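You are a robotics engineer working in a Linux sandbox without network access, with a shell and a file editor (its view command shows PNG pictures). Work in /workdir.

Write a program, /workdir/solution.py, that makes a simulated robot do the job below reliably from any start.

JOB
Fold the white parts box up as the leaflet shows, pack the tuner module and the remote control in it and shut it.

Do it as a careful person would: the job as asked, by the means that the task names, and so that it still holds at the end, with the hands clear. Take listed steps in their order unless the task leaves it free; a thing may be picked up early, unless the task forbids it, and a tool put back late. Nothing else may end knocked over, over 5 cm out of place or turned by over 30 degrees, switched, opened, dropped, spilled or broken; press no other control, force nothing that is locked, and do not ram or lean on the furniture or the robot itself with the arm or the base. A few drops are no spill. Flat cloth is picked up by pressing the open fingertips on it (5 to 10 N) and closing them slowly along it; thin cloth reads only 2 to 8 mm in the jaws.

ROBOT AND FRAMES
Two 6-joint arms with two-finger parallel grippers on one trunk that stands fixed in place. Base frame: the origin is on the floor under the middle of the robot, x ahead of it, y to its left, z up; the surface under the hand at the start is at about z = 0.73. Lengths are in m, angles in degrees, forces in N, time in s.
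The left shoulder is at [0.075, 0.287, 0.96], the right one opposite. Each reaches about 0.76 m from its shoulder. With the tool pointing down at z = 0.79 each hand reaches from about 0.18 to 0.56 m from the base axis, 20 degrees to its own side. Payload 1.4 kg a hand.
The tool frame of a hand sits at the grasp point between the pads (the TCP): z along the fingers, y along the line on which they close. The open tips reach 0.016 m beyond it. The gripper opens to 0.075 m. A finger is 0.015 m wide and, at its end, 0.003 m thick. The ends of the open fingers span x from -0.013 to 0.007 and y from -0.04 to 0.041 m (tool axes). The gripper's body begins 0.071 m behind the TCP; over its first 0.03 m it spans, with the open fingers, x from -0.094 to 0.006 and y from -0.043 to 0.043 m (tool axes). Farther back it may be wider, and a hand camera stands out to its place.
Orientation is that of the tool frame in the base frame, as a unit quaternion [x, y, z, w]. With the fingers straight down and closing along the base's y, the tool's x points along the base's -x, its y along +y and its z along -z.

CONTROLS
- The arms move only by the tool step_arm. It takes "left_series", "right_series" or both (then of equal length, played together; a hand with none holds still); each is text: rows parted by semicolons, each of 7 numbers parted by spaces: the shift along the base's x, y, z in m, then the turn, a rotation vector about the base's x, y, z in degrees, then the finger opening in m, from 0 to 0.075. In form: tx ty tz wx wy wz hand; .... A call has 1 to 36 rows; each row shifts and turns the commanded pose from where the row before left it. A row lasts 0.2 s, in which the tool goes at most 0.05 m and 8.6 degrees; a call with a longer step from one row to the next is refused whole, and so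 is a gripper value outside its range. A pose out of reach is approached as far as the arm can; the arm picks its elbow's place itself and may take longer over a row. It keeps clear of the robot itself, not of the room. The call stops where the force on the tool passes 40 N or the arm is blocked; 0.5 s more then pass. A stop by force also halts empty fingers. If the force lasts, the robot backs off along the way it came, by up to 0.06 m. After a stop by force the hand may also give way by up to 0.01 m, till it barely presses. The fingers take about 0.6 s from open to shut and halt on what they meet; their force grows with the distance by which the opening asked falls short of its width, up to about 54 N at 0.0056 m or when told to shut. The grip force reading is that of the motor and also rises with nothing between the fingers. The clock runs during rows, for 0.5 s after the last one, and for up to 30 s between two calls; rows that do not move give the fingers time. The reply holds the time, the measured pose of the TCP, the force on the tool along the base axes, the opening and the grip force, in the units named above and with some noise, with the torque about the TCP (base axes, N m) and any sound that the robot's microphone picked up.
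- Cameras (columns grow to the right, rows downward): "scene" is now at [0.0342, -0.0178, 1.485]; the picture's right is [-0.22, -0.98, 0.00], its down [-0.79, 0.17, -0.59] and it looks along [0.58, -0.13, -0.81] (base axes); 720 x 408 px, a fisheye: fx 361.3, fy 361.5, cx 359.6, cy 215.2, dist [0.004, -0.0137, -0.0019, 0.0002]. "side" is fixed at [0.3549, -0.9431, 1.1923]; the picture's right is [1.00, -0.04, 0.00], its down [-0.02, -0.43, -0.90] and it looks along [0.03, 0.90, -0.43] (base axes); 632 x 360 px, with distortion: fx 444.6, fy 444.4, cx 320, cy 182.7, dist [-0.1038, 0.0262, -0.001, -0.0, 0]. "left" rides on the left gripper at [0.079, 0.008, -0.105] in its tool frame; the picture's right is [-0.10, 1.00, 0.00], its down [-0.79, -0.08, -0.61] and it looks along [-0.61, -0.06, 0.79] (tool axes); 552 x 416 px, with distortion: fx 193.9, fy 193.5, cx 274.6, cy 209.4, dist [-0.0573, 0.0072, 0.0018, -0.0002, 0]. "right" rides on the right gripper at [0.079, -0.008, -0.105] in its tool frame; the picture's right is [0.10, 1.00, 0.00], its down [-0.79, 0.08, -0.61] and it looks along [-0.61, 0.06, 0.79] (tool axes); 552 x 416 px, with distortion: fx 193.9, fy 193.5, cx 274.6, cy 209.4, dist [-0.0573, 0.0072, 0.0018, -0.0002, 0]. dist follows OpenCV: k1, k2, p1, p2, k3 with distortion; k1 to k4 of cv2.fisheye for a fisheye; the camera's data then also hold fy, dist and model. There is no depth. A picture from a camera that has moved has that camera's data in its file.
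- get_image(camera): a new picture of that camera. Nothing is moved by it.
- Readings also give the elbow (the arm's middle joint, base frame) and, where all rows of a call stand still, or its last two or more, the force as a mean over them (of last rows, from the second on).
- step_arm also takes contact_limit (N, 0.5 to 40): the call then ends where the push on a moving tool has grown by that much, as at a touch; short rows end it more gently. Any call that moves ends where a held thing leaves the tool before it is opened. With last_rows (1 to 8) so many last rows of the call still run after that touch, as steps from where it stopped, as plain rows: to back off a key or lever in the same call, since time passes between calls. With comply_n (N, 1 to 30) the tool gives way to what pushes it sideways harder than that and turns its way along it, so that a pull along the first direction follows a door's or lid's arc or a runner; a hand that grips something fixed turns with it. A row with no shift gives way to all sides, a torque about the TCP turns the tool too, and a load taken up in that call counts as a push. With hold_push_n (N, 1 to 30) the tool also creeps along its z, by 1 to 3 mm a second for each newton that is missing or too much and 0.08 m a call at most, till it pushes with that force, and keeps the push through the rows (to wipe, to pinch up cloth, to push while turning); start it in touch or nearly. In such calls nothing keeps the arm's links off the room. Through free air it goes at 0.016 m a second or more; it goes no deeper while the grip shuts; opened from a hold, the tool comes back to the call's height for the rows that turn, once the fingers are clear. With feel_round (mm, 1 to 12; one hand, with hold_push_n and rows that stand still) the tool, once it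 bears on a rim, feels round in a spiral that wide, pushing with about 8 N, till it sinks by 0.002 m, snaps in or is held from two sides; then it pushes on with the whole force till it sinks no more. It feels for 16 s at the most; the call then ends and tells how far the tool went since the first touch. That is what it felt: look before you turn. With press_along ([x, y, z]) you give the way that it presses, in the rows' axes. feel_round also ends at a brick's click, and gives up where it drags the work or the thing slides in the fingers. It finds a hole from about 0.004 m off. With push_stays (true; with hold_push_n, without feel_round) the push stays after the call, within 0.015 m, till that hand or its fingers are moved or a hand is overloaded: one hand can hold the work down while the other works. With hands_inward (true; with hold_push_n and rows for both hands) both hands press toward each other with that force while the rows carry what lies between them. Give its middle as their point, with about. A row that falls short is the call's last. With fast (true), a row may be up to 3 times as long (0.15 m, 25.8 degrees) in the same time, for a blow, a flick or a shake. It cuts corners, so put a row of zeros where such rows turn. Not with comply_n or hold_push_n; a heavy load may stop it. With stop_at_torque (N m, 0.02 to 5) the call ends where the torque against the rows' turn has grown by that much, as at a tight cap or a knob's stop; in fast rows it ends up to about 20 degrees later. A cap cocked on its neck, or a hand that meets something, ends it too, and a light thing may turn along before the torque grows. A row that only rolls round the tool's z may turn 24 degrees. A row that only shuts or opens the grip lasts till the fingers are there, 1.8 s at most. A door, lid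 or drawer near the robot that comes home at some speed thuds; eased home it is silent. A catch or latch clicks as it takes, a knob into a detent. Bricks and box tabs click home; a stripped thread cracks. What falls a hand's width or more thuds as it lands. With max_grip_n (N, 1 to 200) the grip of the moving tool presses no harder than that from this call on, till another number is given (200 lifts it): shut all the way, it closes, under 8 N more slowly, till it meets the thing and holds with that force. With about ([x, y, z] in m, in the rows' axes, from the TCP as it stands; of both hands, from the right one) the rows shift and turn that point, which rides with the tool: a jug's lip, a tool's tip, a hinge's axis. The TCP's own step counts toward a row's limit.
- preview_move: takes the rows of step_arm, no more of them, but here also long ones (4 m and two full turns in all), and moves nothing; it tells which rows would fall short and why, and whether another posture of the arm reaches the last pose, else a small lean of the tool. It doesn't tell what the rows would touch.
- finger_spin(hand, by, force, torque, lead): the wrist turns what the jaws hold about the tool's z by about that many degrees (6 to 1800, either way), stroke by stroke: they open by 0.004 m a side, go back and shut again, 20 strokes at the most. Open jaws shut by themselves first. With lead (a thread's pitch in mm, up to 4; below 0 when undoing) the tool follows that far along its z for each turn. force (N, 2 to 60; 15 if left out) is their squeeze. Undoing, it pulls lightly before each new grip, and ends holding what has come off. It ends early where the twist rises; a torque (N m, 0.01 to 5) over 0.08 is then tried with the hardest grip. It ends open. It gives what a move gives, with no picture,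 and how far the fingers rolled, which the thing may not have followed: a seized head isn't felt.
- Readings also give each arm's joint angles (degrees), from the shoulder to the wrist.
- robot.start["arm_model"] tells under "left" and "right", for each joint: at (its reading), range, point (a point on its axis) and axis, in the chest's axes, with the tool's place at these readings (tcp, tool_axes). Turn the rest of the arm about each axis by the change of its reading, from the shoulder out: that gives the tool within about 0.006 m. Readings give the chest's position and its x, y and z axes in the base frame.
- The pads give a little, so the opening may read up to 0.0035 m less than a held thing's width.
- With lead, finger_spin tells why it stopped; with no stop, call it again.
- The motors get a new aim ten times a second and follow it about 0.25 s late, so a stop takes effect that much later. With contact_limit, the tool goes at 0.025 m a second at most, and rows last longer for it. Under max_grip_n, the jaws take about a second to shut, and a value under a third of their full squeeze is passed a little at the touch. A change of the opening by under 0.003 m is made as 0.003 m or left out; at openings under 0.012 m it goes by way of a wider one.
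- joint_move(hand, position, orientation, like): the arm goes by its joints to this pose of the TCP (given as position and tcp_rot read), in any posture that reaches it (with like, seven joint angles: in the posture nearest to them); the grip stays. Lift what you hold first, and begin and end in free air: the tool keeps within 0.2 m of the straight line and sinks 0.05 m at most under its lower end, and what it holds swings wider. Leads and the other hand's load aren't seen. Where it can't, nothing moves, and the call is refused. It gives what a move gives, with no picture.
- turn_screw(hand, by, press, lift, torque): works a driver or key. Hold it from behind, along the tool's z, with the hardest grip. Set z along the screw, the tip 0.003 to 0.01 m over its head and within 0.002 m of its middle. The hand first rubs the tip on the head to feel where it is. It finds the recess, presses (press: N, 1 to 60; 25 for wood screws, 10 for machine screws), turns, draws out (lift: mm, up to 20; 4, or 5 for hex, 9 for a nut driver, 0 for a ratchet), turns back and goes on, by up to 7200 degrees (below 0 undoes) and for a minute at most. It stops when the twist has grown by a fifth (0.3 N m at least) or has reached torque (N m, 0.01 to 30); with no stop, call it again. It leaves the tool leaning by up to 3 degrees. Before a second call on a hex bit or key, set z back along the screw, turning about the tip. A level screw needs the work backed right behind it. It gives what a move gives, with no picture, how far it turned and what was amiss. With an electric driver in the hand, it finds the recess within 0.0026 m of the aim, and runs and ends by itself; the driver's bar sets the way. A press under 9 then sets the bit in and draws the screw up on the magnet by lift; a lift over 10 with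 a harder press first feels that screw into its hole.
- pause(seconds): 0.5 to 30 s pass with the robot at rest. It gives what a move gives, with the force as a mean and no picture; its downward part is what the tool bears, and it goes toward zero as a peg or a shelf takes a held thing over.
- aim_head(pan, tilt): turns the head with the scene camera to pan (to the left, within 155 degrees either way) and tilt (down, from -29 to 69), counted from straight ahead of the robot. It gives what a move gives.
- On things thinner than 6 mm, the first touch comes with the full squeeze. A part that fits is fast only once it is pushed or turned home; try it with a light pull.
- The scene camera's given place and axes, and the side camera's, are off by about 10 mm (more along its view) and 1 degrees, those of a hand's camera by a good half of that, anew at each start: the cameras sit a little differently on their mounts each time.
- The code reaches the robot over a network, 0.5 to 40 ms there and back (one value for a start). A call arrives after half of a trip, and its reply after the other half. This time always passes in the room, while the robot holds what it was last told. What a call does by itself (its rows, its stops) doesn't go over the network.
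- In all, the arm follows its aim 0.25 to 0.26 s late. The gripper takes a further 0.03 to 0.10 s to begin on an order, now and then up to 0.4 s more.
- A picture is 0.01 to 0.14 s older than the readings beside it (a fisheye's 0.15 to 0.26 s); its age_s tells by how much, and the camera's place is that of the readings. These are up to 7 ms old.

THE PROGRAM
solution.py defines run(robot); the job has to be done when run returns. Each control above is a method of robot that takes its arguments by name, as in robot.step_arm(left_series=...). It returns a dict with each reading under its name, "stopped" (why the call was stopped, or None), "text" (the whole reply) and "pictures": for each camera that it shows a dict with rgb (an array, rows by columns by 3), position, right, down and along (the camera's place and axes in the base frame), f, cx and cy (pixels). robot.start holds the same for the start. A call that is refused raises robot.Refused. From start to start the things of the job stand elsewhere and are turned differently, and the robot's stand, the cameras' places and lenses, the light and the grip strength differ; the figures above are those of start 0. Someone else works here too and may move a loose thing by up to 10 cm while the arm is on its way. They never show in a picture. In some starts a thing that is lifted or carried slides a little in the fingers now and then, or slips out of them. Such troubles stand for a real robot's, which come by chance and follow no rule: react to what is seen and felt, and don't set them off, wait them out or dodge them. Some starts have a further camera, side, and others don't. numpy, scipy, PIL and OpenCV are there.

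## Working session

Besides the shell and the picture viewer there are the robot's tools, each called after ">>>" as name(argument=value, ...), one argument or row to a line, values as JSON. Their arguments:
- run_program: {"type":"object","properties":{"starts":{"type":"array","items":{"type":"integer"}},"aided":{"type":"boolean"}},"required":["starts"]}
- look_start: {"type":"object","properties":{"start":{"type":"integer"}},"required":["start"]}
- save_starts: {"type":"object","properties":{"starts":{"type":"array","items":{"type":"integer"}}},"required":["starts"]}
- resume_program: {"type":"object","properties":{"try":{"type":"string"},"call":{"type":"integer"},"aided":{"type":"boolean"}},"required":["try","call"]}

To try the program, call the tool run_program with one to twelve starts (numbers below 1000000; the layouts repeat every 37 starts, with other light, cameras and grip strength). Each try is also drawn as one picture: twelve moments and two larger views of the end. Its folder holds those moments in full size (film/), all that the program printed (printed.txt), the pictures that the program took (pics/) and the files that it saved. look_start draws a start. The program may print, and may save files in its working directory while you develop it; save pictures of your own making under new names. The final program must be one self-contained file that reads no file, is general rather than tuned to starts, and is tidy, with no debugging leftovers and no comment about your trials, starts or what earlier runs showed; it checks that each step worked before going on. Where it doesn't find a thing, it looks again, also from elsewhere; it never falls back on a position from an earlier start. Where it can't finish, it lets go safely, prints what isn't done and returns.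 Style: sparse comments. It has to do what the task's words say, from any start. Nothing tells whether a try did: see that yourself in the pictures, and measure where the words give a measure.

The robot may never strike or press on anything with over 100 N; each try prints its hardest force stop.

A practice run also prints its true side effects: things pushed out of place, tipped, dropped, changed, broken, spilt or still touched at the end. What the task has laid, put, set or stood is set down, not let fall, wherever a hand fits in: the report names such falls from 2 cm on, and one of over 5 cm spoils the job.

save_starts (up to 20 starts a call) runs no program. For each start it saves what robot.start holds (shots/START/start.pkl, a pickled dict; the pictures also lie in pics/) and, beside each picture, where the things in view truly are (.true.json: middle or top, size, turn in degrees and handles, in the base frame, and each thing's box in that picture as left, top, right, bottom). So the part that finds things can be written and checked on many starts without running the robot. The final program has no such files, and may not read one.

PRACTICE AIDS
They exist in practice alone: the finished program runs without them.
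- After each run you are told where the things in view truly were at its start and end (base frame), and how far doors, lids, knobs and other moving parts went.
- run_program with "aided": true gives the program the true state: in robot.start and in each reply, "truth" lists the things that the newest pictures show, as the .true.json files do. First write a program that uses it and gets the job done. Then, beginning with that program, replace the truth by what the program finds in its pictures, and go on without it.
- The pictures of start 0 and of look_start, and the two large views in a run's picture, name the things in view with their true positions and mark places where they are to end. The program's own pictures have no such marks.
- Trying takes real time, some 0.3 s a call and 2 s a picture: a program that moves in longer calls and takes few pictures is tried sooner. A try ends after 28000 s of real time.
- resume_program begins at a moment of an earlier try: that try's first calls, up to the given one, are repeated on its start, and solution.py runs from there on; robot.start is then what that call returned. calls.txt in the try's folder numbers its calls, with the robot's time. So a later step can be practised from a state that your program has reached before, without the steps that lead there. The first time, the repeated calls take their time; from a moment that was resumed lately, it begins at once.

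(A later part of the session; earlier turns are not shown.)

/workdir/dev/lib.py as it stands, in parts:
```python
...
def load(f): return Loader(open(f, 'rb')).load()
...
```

```bash
cd /workdir; for r in 047 048 049 050; do echo == $r; cat runs/${r}_start7/log.txt | sed 's/np.float64//g' | cut -c1-170; done; ls runs/052_start7 runs/052_start7/st runs/052_start7/pics | tail -50
```

```text
== 047
382 LID right (0, 1, 12) ((25, -12, 20), (90.0), 25, 90) 0.96 |
391 lifted | r tip 1 187 156 err 1 -3 -4 F -0 0 3 g 2.1 | lid 33 back 23 flap 66
   395 VISION right True 0.68 -0.0 0.5 0.4 {'lid': '3/12', 'back': '10/5', 'flap': '103/87'}
395 let go | r tip 2 290 91 err 0 0 0 F -0 0 0 g 0.0 | lid 12 back 5 flap 87
397 30 8 116 40 0 0 | r tip 1 214 101 err 1 0 -0 F -0 -1 0 g 0.0 | lid 25 back 19
398 60 10 112 40 0 0 | r tip 0 144 153 err 0 3 -4 F -0 -2 -0 g 0.0 | lid 55 back 25
399 68 12 80 38 0 0 | r tip 0 109 134 err 0 0 0 F -0 -2 -2 g 0.0 | lid 74 back 22
400 82 18 78 30 0 1 | r tip 0 74 136 err 0 7 0 F -0 -4 -4 g 0.0 | RBear 113 lid 82 back 30
401 90 25 82 22 0 1 | r tip 0 71 135 err 0 32 0 F -0 -9 -8 g 0.0 | Rwing 102
404 holder gone | r tip 1 42 134 err 1 3 -0 F 0 -2 -0 g 0.0 | Rwing 100 RBear 86 lid 63 back 19 LBear 86 | box moved -1 96 3 tilt 0
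405 90 42 86 16 0 1 | r tip 1 17 122 err 1 2 -3 F 0 -0 -0 g 0.0 | lid 75
406 90 55 90 12 0 1 | r tip 1 2 110 err 1 4 -2 F 0 -1 -1 g 0.0 | lid 84
408 90 67 94 8 0 2 | r tip 2 -11 94 err 2 3 -4 F 0 -1 -1 g 0.0 | lid 82 | box moved 0 21 0 tilt 0
409 90 80 98 4 0 2 | r tip 2 -21 74 err 2 4 -5 F 0 -0 -1 g 0.0 | lid 86 LBear 89 | box moved 1 11 0 tilt 0
411 90 90 102 0 0 3 | r tip 2 -24 73 err 2 7 12 F -1 -2 -9 g 0.0 | RBear 102 back 21 flap 95 LBear 102
   412 >> ['right hand out of reach, approached as far as the arm can: row 1 (row 1: the arm would meet the other arm; short by 0.008 m and 1.0 degrees)'] 
TROUBLE a move was cut short: out of reach
== 048
382 LIFT right ['right wing', 50, 1, 68] 0.99 |
387 lifted | r tip 90 105 115 err 2 1 -0 F -1 -1 2 g 2.1 | lid 45 back 14 | box moved 4 15 -2 tilt 9
389 let go | r tip 79 197 137 err 0 -0 -1 F -0 1 5 g 30.2 | lid 16 back -0 | box moved -2 -12 2 tilt 0
   391 VISION right True 0.52 -2.2 -2.7 0.4 {'lid': '3/16', 'back': '9/-0'}
391 LID right (0, 1, 0) (0, 1, 0) 0.96 |
400 under | r tip 1 234 5 err 1 3 -1 F -0 -3 -2 g 0.0 | lid 19
401 22 15 103 42 0 | r tip 0 210 81 err 0 1 -3 F 0 -1 0 g 0.0 | lid 35 back 8
402 45 15 103 42 0 | r tip -0 169 128 err -0 4 -3 F 0 -2 -1 g 0.0 | lid 48 back 14 | box moved 0 -1 0 tilt 4
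403 56 15 105 36 0 | r tip 0 143 147 err 0 3 -1 F 0 -2 -1 g 0.0 | lid 59 | box moved 0 -2 0 tilt 7
404 68 28 108 25 1 | r tip 0 87 160 err 0 3 -3 F 0 -2 -1 g 0.0 | lid 82 | box moved 0 3 0 tilt 0
405 80 35 111 22 1 | r tip 1 34 159 err 1 -2 -1 F 0 -0 -1 g 0.0 | lid 34 back -0
406 90 42 114 20 1 | r tip 2 -5 144 err 2 -1 -2 F 0 0 -0 g 0.0 |
407 90 55 115 19 1 | r tip 2 -22 125 err 2 -1 -2 F -0 -0 -1 g 0.0 |
409 90 65 116 18 1 | r tip 1 -33 108 err 1 -0 -2 F -0 -1 -2 g 0.0 |
410 90 78 116 16 2 | r tip 1 -40 80 err 1 1 -5 F -0 -1 -2 g 0.0 |
412 90 90 116 15 2 | r tip -1 -43 56 err -1 2 -5 F 0 -0 -2 g 0.0 |
413 90 90 116 15 8 | r tip 3 -34 49 err 3 11 -13 F 0 -0 -3 g 0.0 |
414 waited | r tip 3 -32 46 err 3 12 -15 F 0 -0 -2 g 0.0 |
415 back to 90 | r tip 3 -42 54 err 3 3 -7 F -0 0 3 g 0.0 |
416 back to 86 | r tip 1 -43 65 err 1 1 -4 F -0 1 3 g 0.0 |
417 back to 80 | r tip 1 -41 77 err 1 2 -4 F -0 1 4 g 0.0 |
418 back to 70 | r tip 2 -36 97 err 2 1 -4 F -0 1 4 g 0.0 |
419 back to 55 | r tip 1 -21 124 err 1 2 -3 F 0 1 3 g 0.0 |
420 released | r tip -2 -2 200 err -2 3 -3 F 0 0 2 g 0.0 |
== 049
TROUBLE the right hand does not reach its aim
{'right front ear': 89.6, 'front': 89.6, 'right side': 89.6, 'top': 79.6, 'inner': 99.5, 'right wing': 99.4, 'right back ear': 85.8, 'lid': -0.0, 'back': 0.0, 'flap': 103
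392 LIFT right ['right wing', 50, 1, 68] 1.0 |
397 lifted | r tip 89 106 115 err 2 2 -0 F -1 -1 3 g 2.1 | lid 45 back 14 | box moved 3 14 -1 tilt 9
399 let go | r tip 79 199 137 err -0 2 -1 F -0 0 4 g 30.2 | lid 15 back 0 | box moved -2 -11 1 tilt 0
   401 VISION right True 0.52 -0.9 -2.6 0.4 {'lid': '4/15', 'back': '9/0'}
401 LID right (0, 1, 0) (0, 1, 0) 0.97 |
410 under | r tip -0 233 6 err -0 2 -0 F 0 -2 -2 g 0.0 | lid 19
411 22 15 103 42 0 | r tip 2 210 82 err 2 1 -2 F 0 -1 1 g 0.0 | lid 35 back 8
412 45 15 103 42 0 | r tip 0 167 128 err 0 2 -3 F 0 -1 1 g 0.0 | lid 49 back 14 | box moved 1 1 0 tilt 4
413 56 15 105 36 0 | r tip 2 143 145 err 2 4 -3 F 0 -1 1 g 0.0 | lid 59 | box moved 0 0 0 tilt 6
414 68 28 108 25 1 | r tip 1 86 161 err 1 2 -2 F 0 -1 -0 g 0.0 | lid 86 | box moved 1 -1 0 tilt 9
415 80 35 111 22 1 | r tip -0 34 159 err -0 -2 -1 F 0 -0 -1 g 0.0 | lid 34 back -0 | box moved 1 5 0 tilt 0
416 90 42 114 20 1 | r tip 1 -5 142 err 1 -1 -3 F 0 0 -1 g 0.0 |
417 90 55 115 19 1 | r tip 1 -23 124 err 1 -1 -3 F 0 -0 -1 g 0.0 |
419 90 65 116 18 1 | r tip 0 -33 107 err 0 -0 -3 F 0 -1 -1 g 0.0 |
420 90 78 116 16 2 | r tip 3 -39 79 err 3 3 -6 F 0 0 -0 g 0.0 |
422 90 90 116 15 2 | r tip 2 -40 53 err 2 4 -8 F 0 -0 -1 g 0.0 |
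423 90 90 116 15 8 | r tip 2 -33 48 err 2 11 -14 F 0 0 -2 g 0.0 |
424 waited | r tip 2 -32 47 err 2 12 -15 F 0 -0 -2 g 0.0 |
425 back to 90 | r tip 1 -44 56 err 1 0 -6 F -0 -0 2 g 0.0 |
426 back to 86 | r tip 1 -44 66 err 1 0 -3 F -0 1 3 g 0.0 |
427 back to 80 | r tip 1 -40 76 err 1 2 -5 F -0 1 4 g 0.0 |
428 back to 70 | r tip 1 -37 98 err 1 0 -3 F -0 1 4 g 0.0 |
429 back to 55 | r tip 0 -23 125 err 0 -0 -3 F 0 1 2 g 0.0 |
430 released | r tip 1 -1 200 err 1 4 -3 F -0 1 3 g 0.0 |
== 050
390 ear | r tip -50 86 81 err 0 1 -4 F -1 -0 3 g 0.0 | LBear 86
TROUBLE the right hand does not reach its aim
396 LIFT right ['right wing', 50, 1, 68] 0.99 |
   399 VISION right True 0.69 -0.2 0.5 0.4 {'LBear': '77/86'}
401 lifted | r tip 90 104 115 err 2 1 0 F -0 -0 1 g 2.1 | Rwing 98 lid 45 back 14 | box moved 4 16 -2 tilt 9
403 let go | r tip 81 197 138 err 0 -1 0 F -0 1 4 g 30.2 | lid 15 back -0 | box moved -3 -11 2 tilt 0
   405 VISION right True 0.60 0.5 -2.1 0.2 {'lid': '6/15', 'back': '7/-0'}
405 LID right (0, 1, 0) (0, 1, 0) 0.97 |
414 under | r tip 1 231 4 err 1 0 -2 F -0 -1 -0 g 0.0 | lid 20
415 22 15 103 42 0 | r tip 1 208 84 err 1 -0 -1 F -0 -0 1 g 0.0 | lid 35 back 8
416 45 15 103 42 0 | r tip 0 167 129 err 0 2 -2 F 0 -1 0 g 0.0 | lid 49 back 14 | box moved 1 -1 0 tilt 4
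417 56 15 105 36 0 | r tip 0 142 147 err 0 3 -2 F 0 -1 0 g 0.0 | lid 60 | box moved 1 -2 0 tilt 7
418 68 28 108 25 1 | r tip 2 87 158 err 2 3 -5 F 0 -1 -0 g 0.0 | lid 87 | box moved 1 -3 0 tilt 8
419 80 35 111 22 1 | r tip 2 33 159 err 2 -3 -1 F 0 1 1 g 0.0 | lid 35 back 0 | box moved 0 6 0 tilt 0
420 90 42 114 20 1 | r tip 2 -6 143 err 2 -2 -2 F 0 0 -0 g 0.0 |
421 90 55 115 19 1 | r tip 1 -22 124 err 1 -1 -3 F 0 -0 -1 g 0.0 |
423 90 65 116 18 1 | r tip 1 -33 106 err 1 -0 -4 F -0 -1 -1 g 0.0 |
424 90 78 116 16 2 | r tip -1 -40 80 err -1 1 -5 F 0 -1 -3 g 0.0 |
426 90 90 116 15 2 | r tip 1 -40 53 err 1 5 -8 F 0 -1 -3 g 0.0 |
427 90 90 116 15 8 | r tip 3 -34 46 err 3 11 -15 F 0 -0 -2 g 0.0 |
428 waited | r tip 3 -33 46 err 3 11 -16 F 0 -0 -2 g 0.0 |
429 back to 90 | r tip 1 -45 57 err 1 -1 -4 F -0 0 2 g 0.0 |
430 back to 86 | r tip -1 -42 66 err -1 2 -3 F -0 1 3 g 0.0 |
431 back to 80 | r tip 1 -41 77 err 1 1 -4 F -0 1 3 g 0.0 |
432 back to 70 | r tip 1 -37 98 err 1 0 -3 F -0 1 4 g 0.0 |
433 back to 55 | r tip -1 -22 125 err -1 1 -3 F 0 0 1 g 0.0 |
434 released | r tip 1 -3 199 err 1 1 -4 F -0 1 4 g 0.0 |
runs/052_start7:
calls.txt
film
film.png
log.txt
p_385_left.pkl
p_389_right.pkl
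p_396_right.pkl
pics
printed.txt
solution.py
st

runs/052_start7/pics:
440_left.json
440_left.png
444_right.json
444_right.png
451_right.json
451_right.png

runs/052_start7/st:
383.pkl
384.pkl
386.pkl
387.pkl
388.pkl
390.pkl
391.pkl
392.pkl
394.pkl
395.pkl
397.pkl
398.pkl
```

```bash
cd /workdir; cat src/c_see.py
```

```text
# ---------------------------------------------------------------- seeing

class Camera:
    def __init__(self, picture):
        self.rgb = np.asarray(picture['rgb'])
        self.develop()
        self.p = vec(*picture['position']) * 1000
        self.R = self.square([picture[k] for k in ('right', 'down', 'along')])
        self.f, self.centre = vec(picture['f'], picture.get('fy', picture['f'])), vec(picture['cx'], picture['cy'])
        self.k = vec(*picture.get('dist', [0] * 5))
        self.fisheye = picture.get('model') == 'fisheye'

    def develop(self):
        self.red, green, self.blue = cv2.split(cv2.GaussianBlur(self.rgb.astype(np.float32), (0, 0), 0.7))
        self.grey = (self.red + green + self.blue) / 3
        self.light = np.log(self.grey + 8)
        self.warmth = (self.red - self.blue) / (self.red + self.blue + 10)

    @staticmethod
    def square(axes):
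        u, _, v = np.linalg.svd(np.array(axes, float).T)
        return u @ v

    def placed(self, p, R):
        cam = copy.copy(self)
        cam.p, cam.R = p, R
        return cam

    def shifted(self, x):
        return self.placed(self.p + self.R @ x[:3], self.R @ rot(x[3:]))

    def project(self, points):
        x, y, z = np.moveaxis((points - self.p) @ self.R, -1, 0)
        k = self.k
        if self.fisheye:
            r = np.hypot(x, y) + 1e-9
            t = np.arctan2(r, z)
            scale = t * np.polyval([*k[3::-1], 1], t * t) / r
            u, v = x * scale, y * scale
        else:
            z = np.maximum(z, 0.1)
            x, y = x / z, y / z
            r = np.minimum(x * x + y * y, 5.0)
            scale = 1 + r * (k[0] + r * (k[1] + r * k[4]))
            u = x * scale + 2 * k[2] * x * y + k[3] * (r + 2 * x * x)
            v = y * scale + k[2] * (r + 2 * y * y) + 2 * k[3] * x * y
        return np.stack([u, v], -1) * self.f + self.centre

    def sees(self, points, border=4):
        size = np.array(self.rgb.shape[1::-1])
        view, at = points - self.p, self.project(points)
        ahead = view @ self.R[:, 2] > 0.35 * norm(view, axis=-1)
        return ahead & (at > border).all(-1) & (at < size - 1 - border).all(-1)

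    def across(self, points, along):
        """Where edges lie in the picture, the normals there, and their pixels per mm."""
        at = self.project(points)
        t = self.project(points + along) - at
        size = norm(t, axis=-1) + 1e-9
        return at, t[:, ::-1] * (-1, 1) / size[:, None], size


def sample(image, at):
    return map_coordinates(image, [at[..., 1], at[..., 0]], order=1, mode='nearest')


def peak(slopes, scores, steps):
    i = np.clip(scores.argmax(1), 1, slopes.shape[1] - 2)
    rows = np.arange(len(i))
    a, b, c = slopes[rows, i - 1], slopes[rows, i], slopes[rows, i + 1]
    return scores[rows, i], steps[i] + 0.5 * np.clip(0.5 * (a - c) / np.minimum(a - 2 * b + c, -1e-6), -1, 1)


def hidden(eye, rays, far, balls):
    centres = balls[:, :3] - eye
    along = rays @ centres.T
    return ((dot(centres, centres) - along ** 2 < balls[:, 3] ** 2) & (along > 0) & (along < far[:, None])).any(1)


def fit_mount(picture, hand):
    """The pose of a hand's camera in its tool frame, from the edges of the open fingers."""
    s = 1 if hand == 'left' else -1
    axes = [(-0.0975 * s, 0.9952, 0), (-0.787, -0.077 * s, -0.6121), (-0.6092, -0.0598 * s, 0.7908)]
    first = Camera(picture).placed(vec(79.4, s * 7.8, -104.9), Camera.square(axes))
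    corners = np.array([(7.14, 18.78, -42), (6.15, 7.48, -12.32), (6.15, 2.74, 14.46), (6.15, 0, 14.46),
                        (-6.12, 0, 14.46), (-34.49, 0.78, -20)]) + Y * OPEN / 2
    spread = (np.linspace(0.1, 0.9, 12), np.linspace(0.15, 0.85, 10), [0.5] * 3, (0.35, 0.5, 0.65),
              np.linspace(0.1, 0.9, 12))
    edges = [((a + (b - a) * t) * (1, side, 1), side * (b - a) * (1, side, 1) / 100)
             for side in (1, -1) for a, b, ts in zip(corners, corners[1:], spread) for t in ts]
    points, along = map(np.array, zip(*edges))
    grey = first.grey
    soft = np.log(cv2.GaussianBlur(grey, (0, 0), 1.2) + 5)
    normals = first.across(points, along)[1]
    lateral = np.arange(-18, 18.1, 1.5)
    shifts = np.array(list(itertools.product(lateral, lateral, np.arange(-27, 27.1, 3))))
    at = first.project(points - (shifts @ first.R.T)[:, None])
    scores = np.clip(sample(soft, at + 2.5 * normals) - sample(soft, at - 2.5 * normals), -0.3, 0.6).mean(1)
    x, sigma = np.r_[shifts[scores.argmax()], ZERO], np.repeat((6, 0.55), 3)
    for reach in (3, 2, 2):
        at, normals, _ = first.shifted(x).across(points, along)
        steps = np.arange(-reach - 1, reach + 1.01, 0.5)
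        profile = sample(grey, at[:, None] + normals[:, None] * steps[:, None])
        slopes = profile[:, 2:] - profile[:, :-2]
        strength, offset = peak(slopes, slopes, steps[1:-1])
        seen, ok = at + normals * offset[:, None], strength > 6

        def misfit(x):
            return np.r_[dot(first.shifted(x).project(points) - seen, normals)[ok], x / sigma * 0.5]
        x = least_squares(misfit, x, loss='cauchy', f_scale=0.5, x_scale=sigma).x
    cam = first.shifted(x)
    return cam.p, cam.R


class Outline:
    """The edges of the white faces that a camera should see: against brown, or faintly against other faces."""

    def __init__(self, cam, shape, balls, table, skip=()):
        points, face = shape.on(RIM_PANEL, RIM), shape.R[RIM_PANEL, :, 2]
        out = np.einsum('nij,nj->ni', shape.R[RIM_PANEL], RIM_OUT)
        face = face * np.sign(dot(cam.p - points, face))[:, None]
        points = points + face * CARD / 2
        far = norm(points - cam.p, axis=1)
        rays = (points - cam.p) / far[:, None]
        along = np.cross(face, out)
        beside = np.cross(rays, along)
        beside *= (np.sign(dot(beside, out)) / (norm(beside, axis=1) + 1e-9))[:, None]
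        pixel = far / cam.f[0]
        i = np.flatnonzero(cam.sees(points) & (-dot(rays, face) * 40 > 4 * pixel) & (abs(dot(rays, along)) < 0.95))
        i = i[~hidden(cam.p, rays[i], far[i], balls) & ~np.isin(RIM_PANEL[i], [NAMES.index(name) for name in skip])]
        probes = rays[i] + beside[i] * vec(-2.5, 1, 4)[:, None, None] / cam.f[0]
        hits = shape.hits(cam.p, probes.reshape(-1, 3)).reshape(len(NAMES), 3, -1)
        hits[RIM_PANEL[i], :, np.arange(len(i))] = np.inf
        inside, close, outside = hits.min(0)
        ground = points[i, 0] + rays[i, 0] * (points[i, 2] - TABLE) / np.maximum(-rays[i, 2], 1e-6)
        brown = np.isinf(close) & np.isinf(outside) & (rays[i, 2] < -0.15) & (ground > table[0]) & (ground < table[1])
        brown |= RIM_CUT[i] & (-dot(rays[i], out[i]) * CARD > 2.2 * pixel[i])
        faint = RIM_CUT[i] & np.isfinite(outside) & (abs(dot(shape.R[hits[:, 2].argmin(0), :, 2], face[i])) < 0.8)
        keep = (np.minimum(inside, close) > far[i] - 3) & (brown | faint)
        i, self.brown = i[keep], brown[keep]
        self.points, self.panel, self.pixel = points[i], RIM_PANEL[i], pixel[i]
        self.at, normals, size = cam.across(self.points, along[i])
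        self.normals = normals * np.sign(dot(normals, cam.project(self.points + beside[i]) - self.at))[:, None]
        self.weight = np.minimum(size * 6 / 5, 1) * np.where(self.brown, 1, 0.6)

    def contrast(self, cam, at, reach):
        """From -0.5 to 1, how much the picture looks like these edges at these places."""
        step = self.normals * np.reshape(reach, (-1, 1))
        warmer = (sample(cam.warmth, at + step) - sample(cam.warmth, at - step)) / 0.15
        inner, middle, outer = (sample(cam.light, at + step * t) for t in (-1, 0.3, 1))
        change = np.maximum(abs(outer - inner), np.minimum(inner, outer) - middle) / 0.15
        return np.clip(np.where(self.brown, warmer, change), -0.5, 1)

    def measure(self, cam, reach):
        """How far out from each place the edge lies in the picture, and whether it was found."""
        steps = np.arange(-reach - 3, reach + 3.01, 0.5)
        at = self.at[:, None] + self.normals[:, None] * steps[:, None]
        red, blue, warmth, light = (sample(image, at) for image in (cam.red, cam.blue, cam.warmth, cam.light))
        browner = np.maximum(blue[:, :-2] - blue[:, 2:], 0.8 * (red[:, 2:] - red[:, :-2]))[:, 5:-5]
        slopes = np.where(self.brown[:, None], browner, 120 * abs(light[:, :-2] - light[:, 2:])[:, 5:-5])
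        fits = np.where(self.brown[:, None], warmth[:, 9:-3] - warmth[:, 1:-11] > 0.05, reach <= 5)
        strength, offset = peak(slopes, slopes * fits, steps[6:-6])
        return offset + 0.28 * self.brown, (strength > 4) & (abs(offset) < reach)


SLOTS = {'left': slice(0, 6), 'right': slice(6, 12), 'scene': slice(12, 18), 'box': slice(18, 21)}
CREASES = slice(21, None)
DRIFT = vec(0.2, 0.2, 0.25, 0.45, 0.35, 0.35)
EFFORTS = (((), (8, 5, 3, 2)), (((15, 4, 3),), (5, 3, 2)), ((), (30, 20, 12, 6, 3, 2)),
           (((40, 8, 6), (8, 3, 2)), (14, 8, 5, 3, 2)))


class Belief:
    """A Kalman filter over the errors of the joint readings and of the scene camera, the box's place
    and the angles of its creases."""

    def __init__(self, mounts):
        self.mounts, self.table = mounts, (180.0, 570.0)
        sigma = np.r_[[1, 1.5, 2, 2.5, 2, 2] * 2, 8, 8, 15, 1, 1, 1, 100, 100, 90, [0.3] * (len(NAMES) - 1)]
        self.x, self.P = np.zeros(len(sigma)), np.diag(sigma ** 2)
        self.x[SLOTS['box']] = 420, 60, 180

    def shape(self, x=None):
        x = self.x if x is None else x
        return Shape(*x[SLOTS['box']], dict(zip(NAMES[1:], x[CREASES])))

    def doubt(self, slot, sigma):
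        i = np.arange(len(self.x))[slot]
        self.P[i, i] += np.square(sigma)

    def expect(self, name, angle, sigma):
        i = CREASES.start + NAMES.index(name) - 1
        self.P[i], self.P[:, i] = 0, 0
        self.x[i], self.P[i, i] = angle, sigma ** 2

    def camera(self, name, cam, q, x=None):
        error = (self.x if x is None else x)[SLOTS[name]]
        if name == 'scene':
            return cam.shifted(error)
        (p, R), (place, turn) = forward(name, q + error), self.mounts[name]
        return cam.placed(p + R @ place, R @ turn)

    def search(self, cam, balls, skip, x, span, turn, step):
        """The best place of the box on a grid about its supposed one."""
        shape = self.shape(x)
        edge = Outline(cam, shape, balls, self.table, skip)
        line = np.arange(-(span // step), span // step + 1) * step
        shifts = np.array(list(itertools.product(line, line, [0])))
        normals, best = edge.normals, (-np.inf, None)
        for yaw in np.arange(-(turn // (step * 0.4)), turn // (step * 0.4) + 1) * step * 0.4:
            points = (edge.points - shape.origin) @ rot(Z * yaw).T + shape.origin
            if turn > 20:
                edge.normals = normals @ rot(Z * yaw)[:2, :2]
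            reach = np.clip(0.9 * step / edge.pixel, 2, 12)
            scores = edge.contrast(cam, cam.project(points + shifts[:, None]), reach) @ edge.weight
            scores = scores / (edge.weight.sum() + 1) - 0.03 * (norm(shifts, axis=1) / span) ** 2
            if scores.max() > best[0]:
                best = scores.max(), (*shifts[scores.argmax(), :2], yaw)
        x[SLOTS['box']] += best[1]

    def scan(self, cam, balls, x, i):
        """The best angle of one crease, which may be far from the expected one."""
        mean, sigma = self.x[i], self.P[i, i] ** 0.5
        angles, scores = np.arange(0, min(mean + 3 * sigma, 130), 2.5), []
        for x[i] in angles:
            edge = Outline(cam, self.shape(x), balls, self.table)
            reach = np.clip(1.6 / edge.pixel, 1.5, 3)
            scores.append((edge.contrast(cam, edge.at, reach) - 0.4) @ edge.weight)
        x[i] = angles[np.argmax(scores - np.minimum(0.5 * ((angles - mean) / sigma) ** 2, 4))]

    def slopes(self, name, cam, q, x, edge):
        shape = self.shape(x)
        pull = np.stack([dot(cam.project(edge.points + d * 0.1) - edge.at, edge.normals) for d in (X, Y, Z)], 1) * 10

        def turning(centres, axes):
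            return np.radians(dot(np.cross(axes, edge.points[:, None] - centres), pull[:, None]))
        J = np.zeros((len(pull), len(x)))
        J[:, SLOTS['box']] = np.c_[pull[:, :2], turning(shape.origin[None], Z[None])]
        pivots, axes = (np.array([PANELS[n][k] for n in NAMES[1:]]) for k in (1, 2))
        panels = np.arange(1, len(NAMES))
        J[:, CREASES] = turning(shape.on(panels, pivots), np.einsum('nij,nj->ni', shape.R[1:], axes)) * HANGS[edge.panel]
        if name == 'scene':
            J[:, SLOTS[name]] = -np.c_[pull @ cam.R, turning(cam.p[None], cam.R.T)]
        else:
            J[:, SLOTS[name]] = -turning(*chain(name, q + x[SLOTS[name]])[:2])
        return J

    def refine(self, name, raw, q, balls, skip, x, reaches):
        prior = np.linalg.inv(self.P)
        for reach in reaches:
            cam = self.camera(name, raw, q, x)
            edge = Outline(cam, self.shape(x), balls, self.table, skip)
            offset, found = edge.measure(cam, reach)
            J, dx = self.slopes(name, cam, q, x, edge), np.zeros(len(x))
            for _ in range(5):
                misfit = offset - J @ dx
                w = found * edge.weight / (1 + (misfit / max(0.6, reach / 4)) ** 2) / 1.5 ** 2
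                information = prior + J.T * w @ J
                dx = np.linalg.solve(information, J.T @ (w * offset) + prior @ (self.x - x))
            x = x + dx
        good = edge.weight[found & (abs(misfit) < 1.2)].sum()
        return good / (edge.weight.sum() + 15), x, np.linalg.inv(information)

    def update(self, name, raw, q, balls, efforts=EFFORTS):
        """Takes in a picture, unless too few of the box's edges are found in it."""
        if name in HANDS:
            self.doubt(SLOTS[name], DRIFT)
        self.doubt(CREASES, np.where(self.x[CREASES] > 5, 0.7, 0.05))
        loose = {i: panel for i, panel in enumerate(NAMES[1:], CREASES.start) if self.P[i, i] > 6 ** 2}
        skip, tries = [child for panel in loose.values() for child in family(panel)], []
        for grids, reaches in efforts:
            x = self.x.copy()
            for grid in grids:
                self.search(self.camera(name, raw, q), balls, skip, x, *grid)
            tries.append(self.refine(name, raw, q, balls, skip, x, reaches))
            if tries[-1][0] > 0.7:
                break
        self.share, x, P = max(tries, key=lambda t: t[0])
        if loose:
            for i in loose:
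                self.scan(self.camera(name, raw, q, x), balls, x, i)
                self.x[i] = x[i]
            self.share, x, P = self.refine(name, raw, q, balls, (), x, (4, 3, 2))
        if self.share > 0.45:
            self.x, self.P = x, P
        return self.share > 0.45
```

```bash
cd /workdir; ls -t view | head -40; ls view | wc -l; ls view | grep -i -E 'leaf|rect'; cat tools/rect.py | head -30
```

```text
a.png
m.png
S.pkl
b.png
4
import sys; sys.path.insert(0,'/workdir/dev')
from bot import *
import cv2
def rect(c,cen,yaw,res=0.0004,z=0.733,xr=(-0.18,0.18),yr=(-0.22,0.34)):
    Y,X=np.meshgrid(np.arange(*yr,res),np.arange(*xr,res))
    P=np.stack([X,Y,0*X],-1)@Rz(yaw).T+[cen[0],cen[1],z]
    uv=c.proj(P).astype(np.float32)
    return cv2.remap(np.ascontiguousarray(c.rgb[:,:,::-1]),uv[...,0],uv[...,1],cv2.INTER_CUBIC)
def grid(im,res=0.0004,xr=(-0.18,0.18),yr=(-0.22,0.34)):
    for y in (-0.1364,-0.1295,-0.0715,0.0715,0.1297,0.2626):
        u=int(round((y-yr[0])/res)); cv2.line(im,(u,0),(u,2000),(0,0,255),1)
    for x in (-0.0965,0.0965):
        v=int(round((x-xr[0])/res)); cv2.line(im,(0,v),(3000,v),(0,0,255),1)
    return im
if __name__=='__main__':
    outs=[]
    for n in ('14_left','08_left'):
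        d=pickle.load(open(f'runs/004_start3/p_{n}.pkl','rb')); c=Cam(d['pic'])
        outs.append(grid(rect(c,[0.401,0.124],177)))
    cv2.imwrite('view/a.png',np.vstack(outs))
```

```bash
cd /workdir; python - <<'EOF'
import sys,glob,pickle; sys.path.insert(0,'dev')
from lib import *
# pick hand pictures that look at the leaflet
import json
best=[]
for f in glob.glob('runs/00[3-9]_*/pics/*.json')+glob.glob('runs/01*/pics/*.json'):
    if 'true' in f: continue
    j=json.load(open(f))
    if 'along' in j and ('left' in f or 'right' in f): best.append((j['along'][0]+j['along'][2]*0.5,f))
best.sort(reverse=True); print(best[:6])
im=cv2.imread(best[0][1][:-5]+'.png'); cv2.imwrite('view/a.png',cv2.resize(im,None,fx=2.2,fy=2.2,interpolation=cv2.INTER_CUBIC))
EOF
```

```text
[(0.79895, 'runs/004_start3/pics/010_left.json'), (0.7649, 'runs/004_start3/pics/003_left.json'), (0.7561, 'runs/004_start3/pics/006_left.json'), (0.7504000000000001, 'runs/004_start3/pics/016_left.json'), (0.742, 'runs/004_start3/pics/014_left.json'), (0.7192000000000001, 'runs/004_start3/pics/012_left.json')]
```

View /workdir/view/a.png

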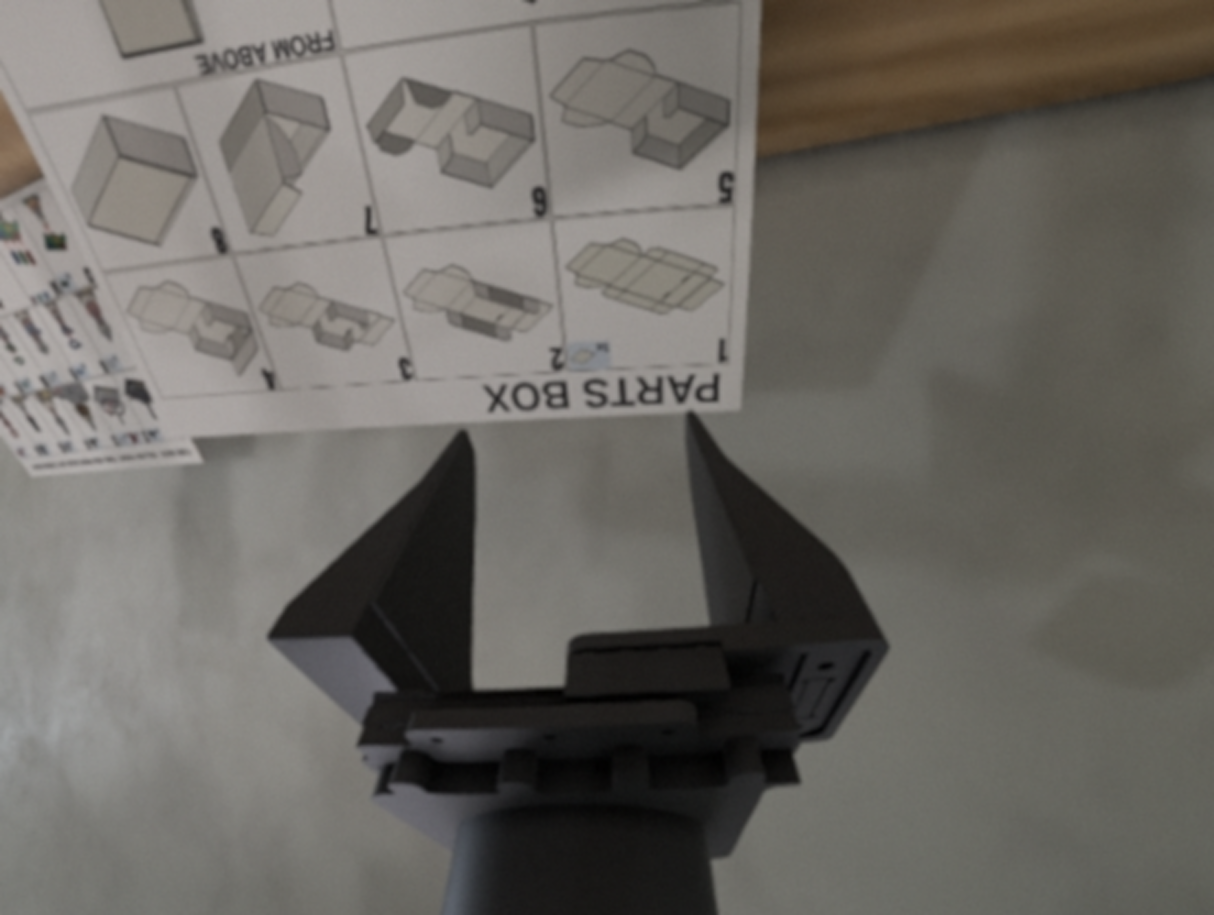

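```bash
cd /workdir; cat runs/046_start7/log.txt | sed 's/np.float64//g' | cut -c1-200; ls runs/046_start7/st | sort -n | tail -42 | tr '\n' ' '; grep -n -B1 -A12 'EAR' runs/039_start7/log.txt | sed 's/np.float64//g' | cut -c1-170 | tail -60
```

```text
203 ROLL left (-20, 1, 0) ((0, 35, 3.0), (-90.0), 25, 45) 1 |
211 entry | l tip -19 -206 7 err 1 -0 1 F -0 2 -2 g 0.0 |
214 rolled | l tip -19 -50 31 err 1 4 10 F -0 2 -5 g 18.7 | RFear 90 front 89 top 96 inner 65 LFear 90 Lside 90
216 rocked | l tip -20 -66 31 err -0 4 14 F -1 0 -9 g 12.9 | top 74 inner 98
217 rocked | l tip -20 -68 30 err -0 2 13 F -1 0 -9 g 8.8 | top 72 inner 108 Lside 88
   218 >> ['heard: click, click'] 
218 rocked | l tip -20 -67 29 err -0 2 12 F -1 0 -9 g 9.1 | top 80 inner 101
220 open | l tip -20 -71 86 err -0 -1 -2 F -1 -0 3 g 30.2 |
224 FOLD right wing right [0, 1, 0] 0.71 |
234 pinch from 0 inset 19 top 61 end 59 wait 0.0 | r tip 74 213 74 err 1 0 -1 F 1 -1 5 g 74.9 | Rwing 27
243 pinch from 27 inset 23 top 150 end 15 wait 0.0 | r tip 31 213 73 err 2 -0 -2 F 0 0 0 g 74.7 | Rwing 60
245 PRESS right wing right [10, 90, -10, -25] (((0.0), 100, 3.0), (130.0), 10, 0) 1 |
255 pressed | r tip 54 226 9 err -0 3 -3 F -1 -2 -4 g 0.0 | Rwing 168
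256 up | r tip 114 224 83 err 0 1 0 F -0 2 3 g 0.0 | Rwing 100
260 FOLD left wing right [0, 1, 0] 1.2 |
271 pinch from 0 inset 19 top 60 end 59 wait 0.0 | r tip -73 214 74 err -0 1 -1 F -0 1 3 g 75.0 | Lwing 23
280 pinch from 23 inset 22 top 89 end 49 wait 0.0 | r tip -69 213 74 err 1 0 -1 F -0 1 4 g 74.7 | Lwing 39
289 pinch from 40 inset 28 top 150 end 18 wait 0.0 | r tip -24 214 74 err -0 1 -1 F 0 -1 -1 g 75.0 | Lwing 69
291 PRESS left wing right [0, -90, 5, 0] (((60.0), 150, 3.0), (130.0), 10, 90) 1 |
301 pressed | r tip -54 215 8 err 0 2 -4 F 1 -1 -5 g 0.0 | Lwing 169
302 up | r tip -108 213 79 err 2 0 -3 F -0 1 4 g 0.0 | Lwing 101
306 FOLD flap right [-40, -1, 0] 1.2 |
317 pinch from 0 inset 19 top 61 end 59 wait 0.0 | r tip 40 243 74 err 0 0 -1 F -1 1 4 g 74.5 | flap 26
326 pinch from 26 inset 23 top 150 end 15 wait 0.0 | r tip 41 201 74 err 1 1 -1 F 0 -1 -1 g 75.0 | flap 41 | box moved 1 7 -1 tilt 0
335 pinch from 42 inset 30 top 150 end 19 wait 0.0 | r tip 40 192 73 err 0 -1 -2 F 0 0 1 g 74.5 | flap 67
337 PRESS flap right [-40, 45, 5, 0] ((0, 145, 3.0), (90.0), 25, 45) 1 |
347 pressed | r tip 38 227 6 err -2 3 1 F 1 -3 -14 g 0.0 | flap 172
348 up | r tip 40 280 83 err -0 -0 1 F -0 1 3 g 0.0 | flap 103
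354 PACK remote control right (0, 0, 0) 1.2 |
360 grasped | r tip -16 455 5 err 2 0 -1 F -0 -0 0 g 41.5 |
365 put | r tip 1 35 6 err 1 -0 -3 F 0 -0 -6 g 41.5 | LBear 84
366 free {'name': 'remote control', 'centre': [0.39, -0.018, 0.741], 'size': [0.042, 0.12, 0.016], 'yaw': 86.0, 'tilt': 0, 'foot_top_z': [0.733, 0.749]} | r tip 1 37 87 err 1 2 -2 F -1 0 4 g 48.5 | LB
367 PACK tuner module left (0, 0, 15) 1.2 |
374 grasped | l tip -117 -289 6 err -1 1 -0 F 0 0 0 g 41.3 |
   378 VISION left True 0.68 -1.5 -0.7 0.8 {'LBear': '86/79'}
379 put | l tip 4 -20 10 err 4 0 1 F -1 0 -8 g 41.3 |
380 free {'name': 'tuner module', 'centre': [0.382, 0.039, 0.741], 'size': [0.042, 0.084, 0.017], 'yaw': 86.0, 'tilt': 0, 'foot_top_z': [0.733, 0.75]} | l tip -1 -22 88 err -1 -2 -1 F 0 -0 3 g 49.4 |
383 LID right (0, 1, 12) ((25, -12, 20), (90.0), 25, 90) 0.43 |
392 lifted | r tip 3 226 108 err 3 2 1 F -0 -1 3 g 2.1 | lid 12 back 19 flap 96
396 let go | r tip 1 297 70 err 0 0 0 F -0 0 0 g 0.0 | lid -2 back 1 flap 101
398 25 11 118 40 0 2 | r tip -0 217 99 err -0 -4 5 F 0 -1 -0 g 0.0 | flap 103
399 60 13 115 32 0 2 | r tip 0 131 164 err 0 -5 3 F 0 -1 -1 g 0.0 |
400 90 16 115 25 0 2 | r tip 1 34 172 err 1 -8 1 F 0 -0 -1 g 0.0 |
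401 90 28 115 20 0 2 | r tip 1 9 161 err 1 -10 -0 F 0 -0 -1 g 0.0 |
404 holder gone | r tip 1 9 162 err 1 -10 -0 F 0 0 -0 g 0.0 |
405 90 42 105 16 0 2 | r tip 2 -5 136 err 2 -7 -3 F 0 -0 -1 g 0.0 |
407 90 55 98 12 0 2 | r tip 3 -12 111 err 3 -4 -6 F 0 0 0 g 0.0 |
409 90 75 92 5 0 3 | r tip 4 -16 75 err 4 1 -9 F 0 0 -0 g 0.0 |
411 90 90 90 0 0 8 | r tip 10 -5 36 err 10 13 -25 F -0 0 -1 g 0.0 |
414 released | r tip 14 -18 136 err -0 0 -2 F 0 -0 2 g 0.0 |
356.pkl 358.pkl 360.pkl 361.pkl 362.pkl 363.pkl 365.pkl 366.pkl 368.pkl 369.pkl 370.pkl 372.pkl 374.pkl 375.pkl 376.pkl 377.pkl 379.pkl 380.pkl 382.pkl 384.pkl 385.pkl 387.pkl 388.pkl 389.pkl 391.pkl 392.pkl 393.pkl 394.pkl 395.pkl 397.pkl 398.pkl 399.pkl 400.pkl 401.pkl 403.pkl 404.pkl 405.pkl 407.pkl 409.pkl 411.pkl 414.pkl 415.pkl 11-98 up | l tip -114 -45 84 err 3 0 -6 F 0 -2 3 g 0.0 | LFear -12 Lside 86 LBear -13
12:102 EAR right front ear left (-1, 30, 3, 0) ((0, 50, 3.0), (-50.0), 10, -90) 1 |
13-110 cracked | l tip 74 -100 16 err 15 -14 -5 F -2 5 -4 g 45.2 | RFear 35 front -2 Rside 96
14-112 top, wait 8.0 | l tip 94 -73 12 err 17 -41 -12 F -3 9 -11 g 26.7 | RFear 25 front -8 Rside 109 top 4 inner 2 back 2 | box moved 0 -6 1 tilt 2
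15-114 up | l tip 32 -95 83 err 2 -1 -2 F 1 -1 2 g 56.4 | RFear 14 front -0 Rside 88 top 1 back 0
16-117 cracked | l tip 54 -82 22 err -5 4 1 F 0 1 -1 g 45.4 | RFear 72 Rside 86
17-119 top, wait 8.0 | l tip 77 -35 23 err -0 -3 -1 F -1 2 -4 g 26.7 | RFear 142 Rside 82
18-121 up | l tip 30 -94 84 err -0 -0 -1 F 0 0 0 g 56.8 | RFear 85 Rside 78
19-   123 VISION left True 0.61 -2.3 6.9 -0.4 {'RFear': '92/85'}
20:125 EAR left front ear left (1, 15, 12, 0) ((0, 50, 3.0), (-130.0), 10, 90) 1 |
21-133 cracked | l tip -59 -83 18 err -0 3 -3 F 1 1 1 g 44.9 | LFear 70 Lside 82
22-135 top, wait 8.0 | l tip -78 -35 24 err 3 -2 -0 F 0 1 -0 g 26.8 | LFear 147 Lside 73
23-137 up | l tip -34 -93 81 err 0 1 -4 F 0 -0 1 g 57.5 | LFear 87 Lside 76
24:141 EAR right back ear right (-1, 30, 3, 0) ((0, -50, 3.0), (90.0), 10, 45) 1 |
25-150 cracked | r tip 59 83 21 err -1 -3 0 F -0 -1 0 g 45.0 | Rside 92 RBear 75
26-152 top, wait 8.0 | r tip 78 38 21 err 1 5 -3 F -0 -1 -2 g 27.0 | Rside 82 RBear 145
27-154 up | r tip 31 93 84 err 1 -1 -1 F 0 1 2 g 57.1 | Rside 79 RBear 86
28-157 nudged | r tip 94 29 42 err -3 -1 0 F -3 0 1 g 40.4 | Rside 92
29-158 left | r tip 111 29 84 err -1 -1 -1 F 0 1 2 g 40.0 | Rside 89
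30:160 EAR left back ear right (-1, 30, 3, 0) ((0, -50, 3.0), (130.0), 10, -90) 1 |
31-168 cracked | r tip -55 85 17 err 4 -1 -4 F 0 -1 1 g 45.1 | Lside 92 LBear 74
32-170 top, wait 8.0 | r tip -77 37 24 err 0 4 0 F 0 -1 -2 g 26.8 | Lside 80 LBear 146
33-172 up | r tip -31 94 84 err -0 0 -1 F -0 -1 -1 g 56.9 | Lside 78 LBear 86
34-175 nudged | r tip -94 31 37 err 3 1 -5 F 3 -0 -0 g 40.2 | Lside 92
35-176 left | r tip -108 29 81 err 4 -1 -4 F 1 2 6 g 39.9 | Lside 87
36-178 FOLD top left [0, 1, 25] 1.04 |
37-190 pinch from 1 inset 6 top 31 end 66 wait 12.0 | l tip 1 -124 74 err 1 -0 -1 F 2 -2 6 g 74.7 | top 6
38-200 pinch from 8 inset 6 top 38 end 65 wait 6.0 | l tip -0 -125 74 err -0 -1 -1 F 2 -1 5 g 75.0 | top 8 inner 5 | box moved 1 4 0 tilt 0
39-204 ROLL left (-20, 1, 0) ((0, 35, 3.0), (-90.0), 25, 45) 1 |
40-212 entry | l tip -19 -205 8 err 1 1 2 F -0 1 -1 g 0.0 |
41-214 15 27 46 40 0 2 0 | l tip -18 -174 50 err 2 -5 0 F 0 4 -1 g 0.0 | front 10 top 20 inner 14
42-215 45 34 43 35 0 2 0 | l tip -20 -125 93 err 0 1 3 F 0 3 -1 g 0.0 | front 39 top 27 inner 18
```

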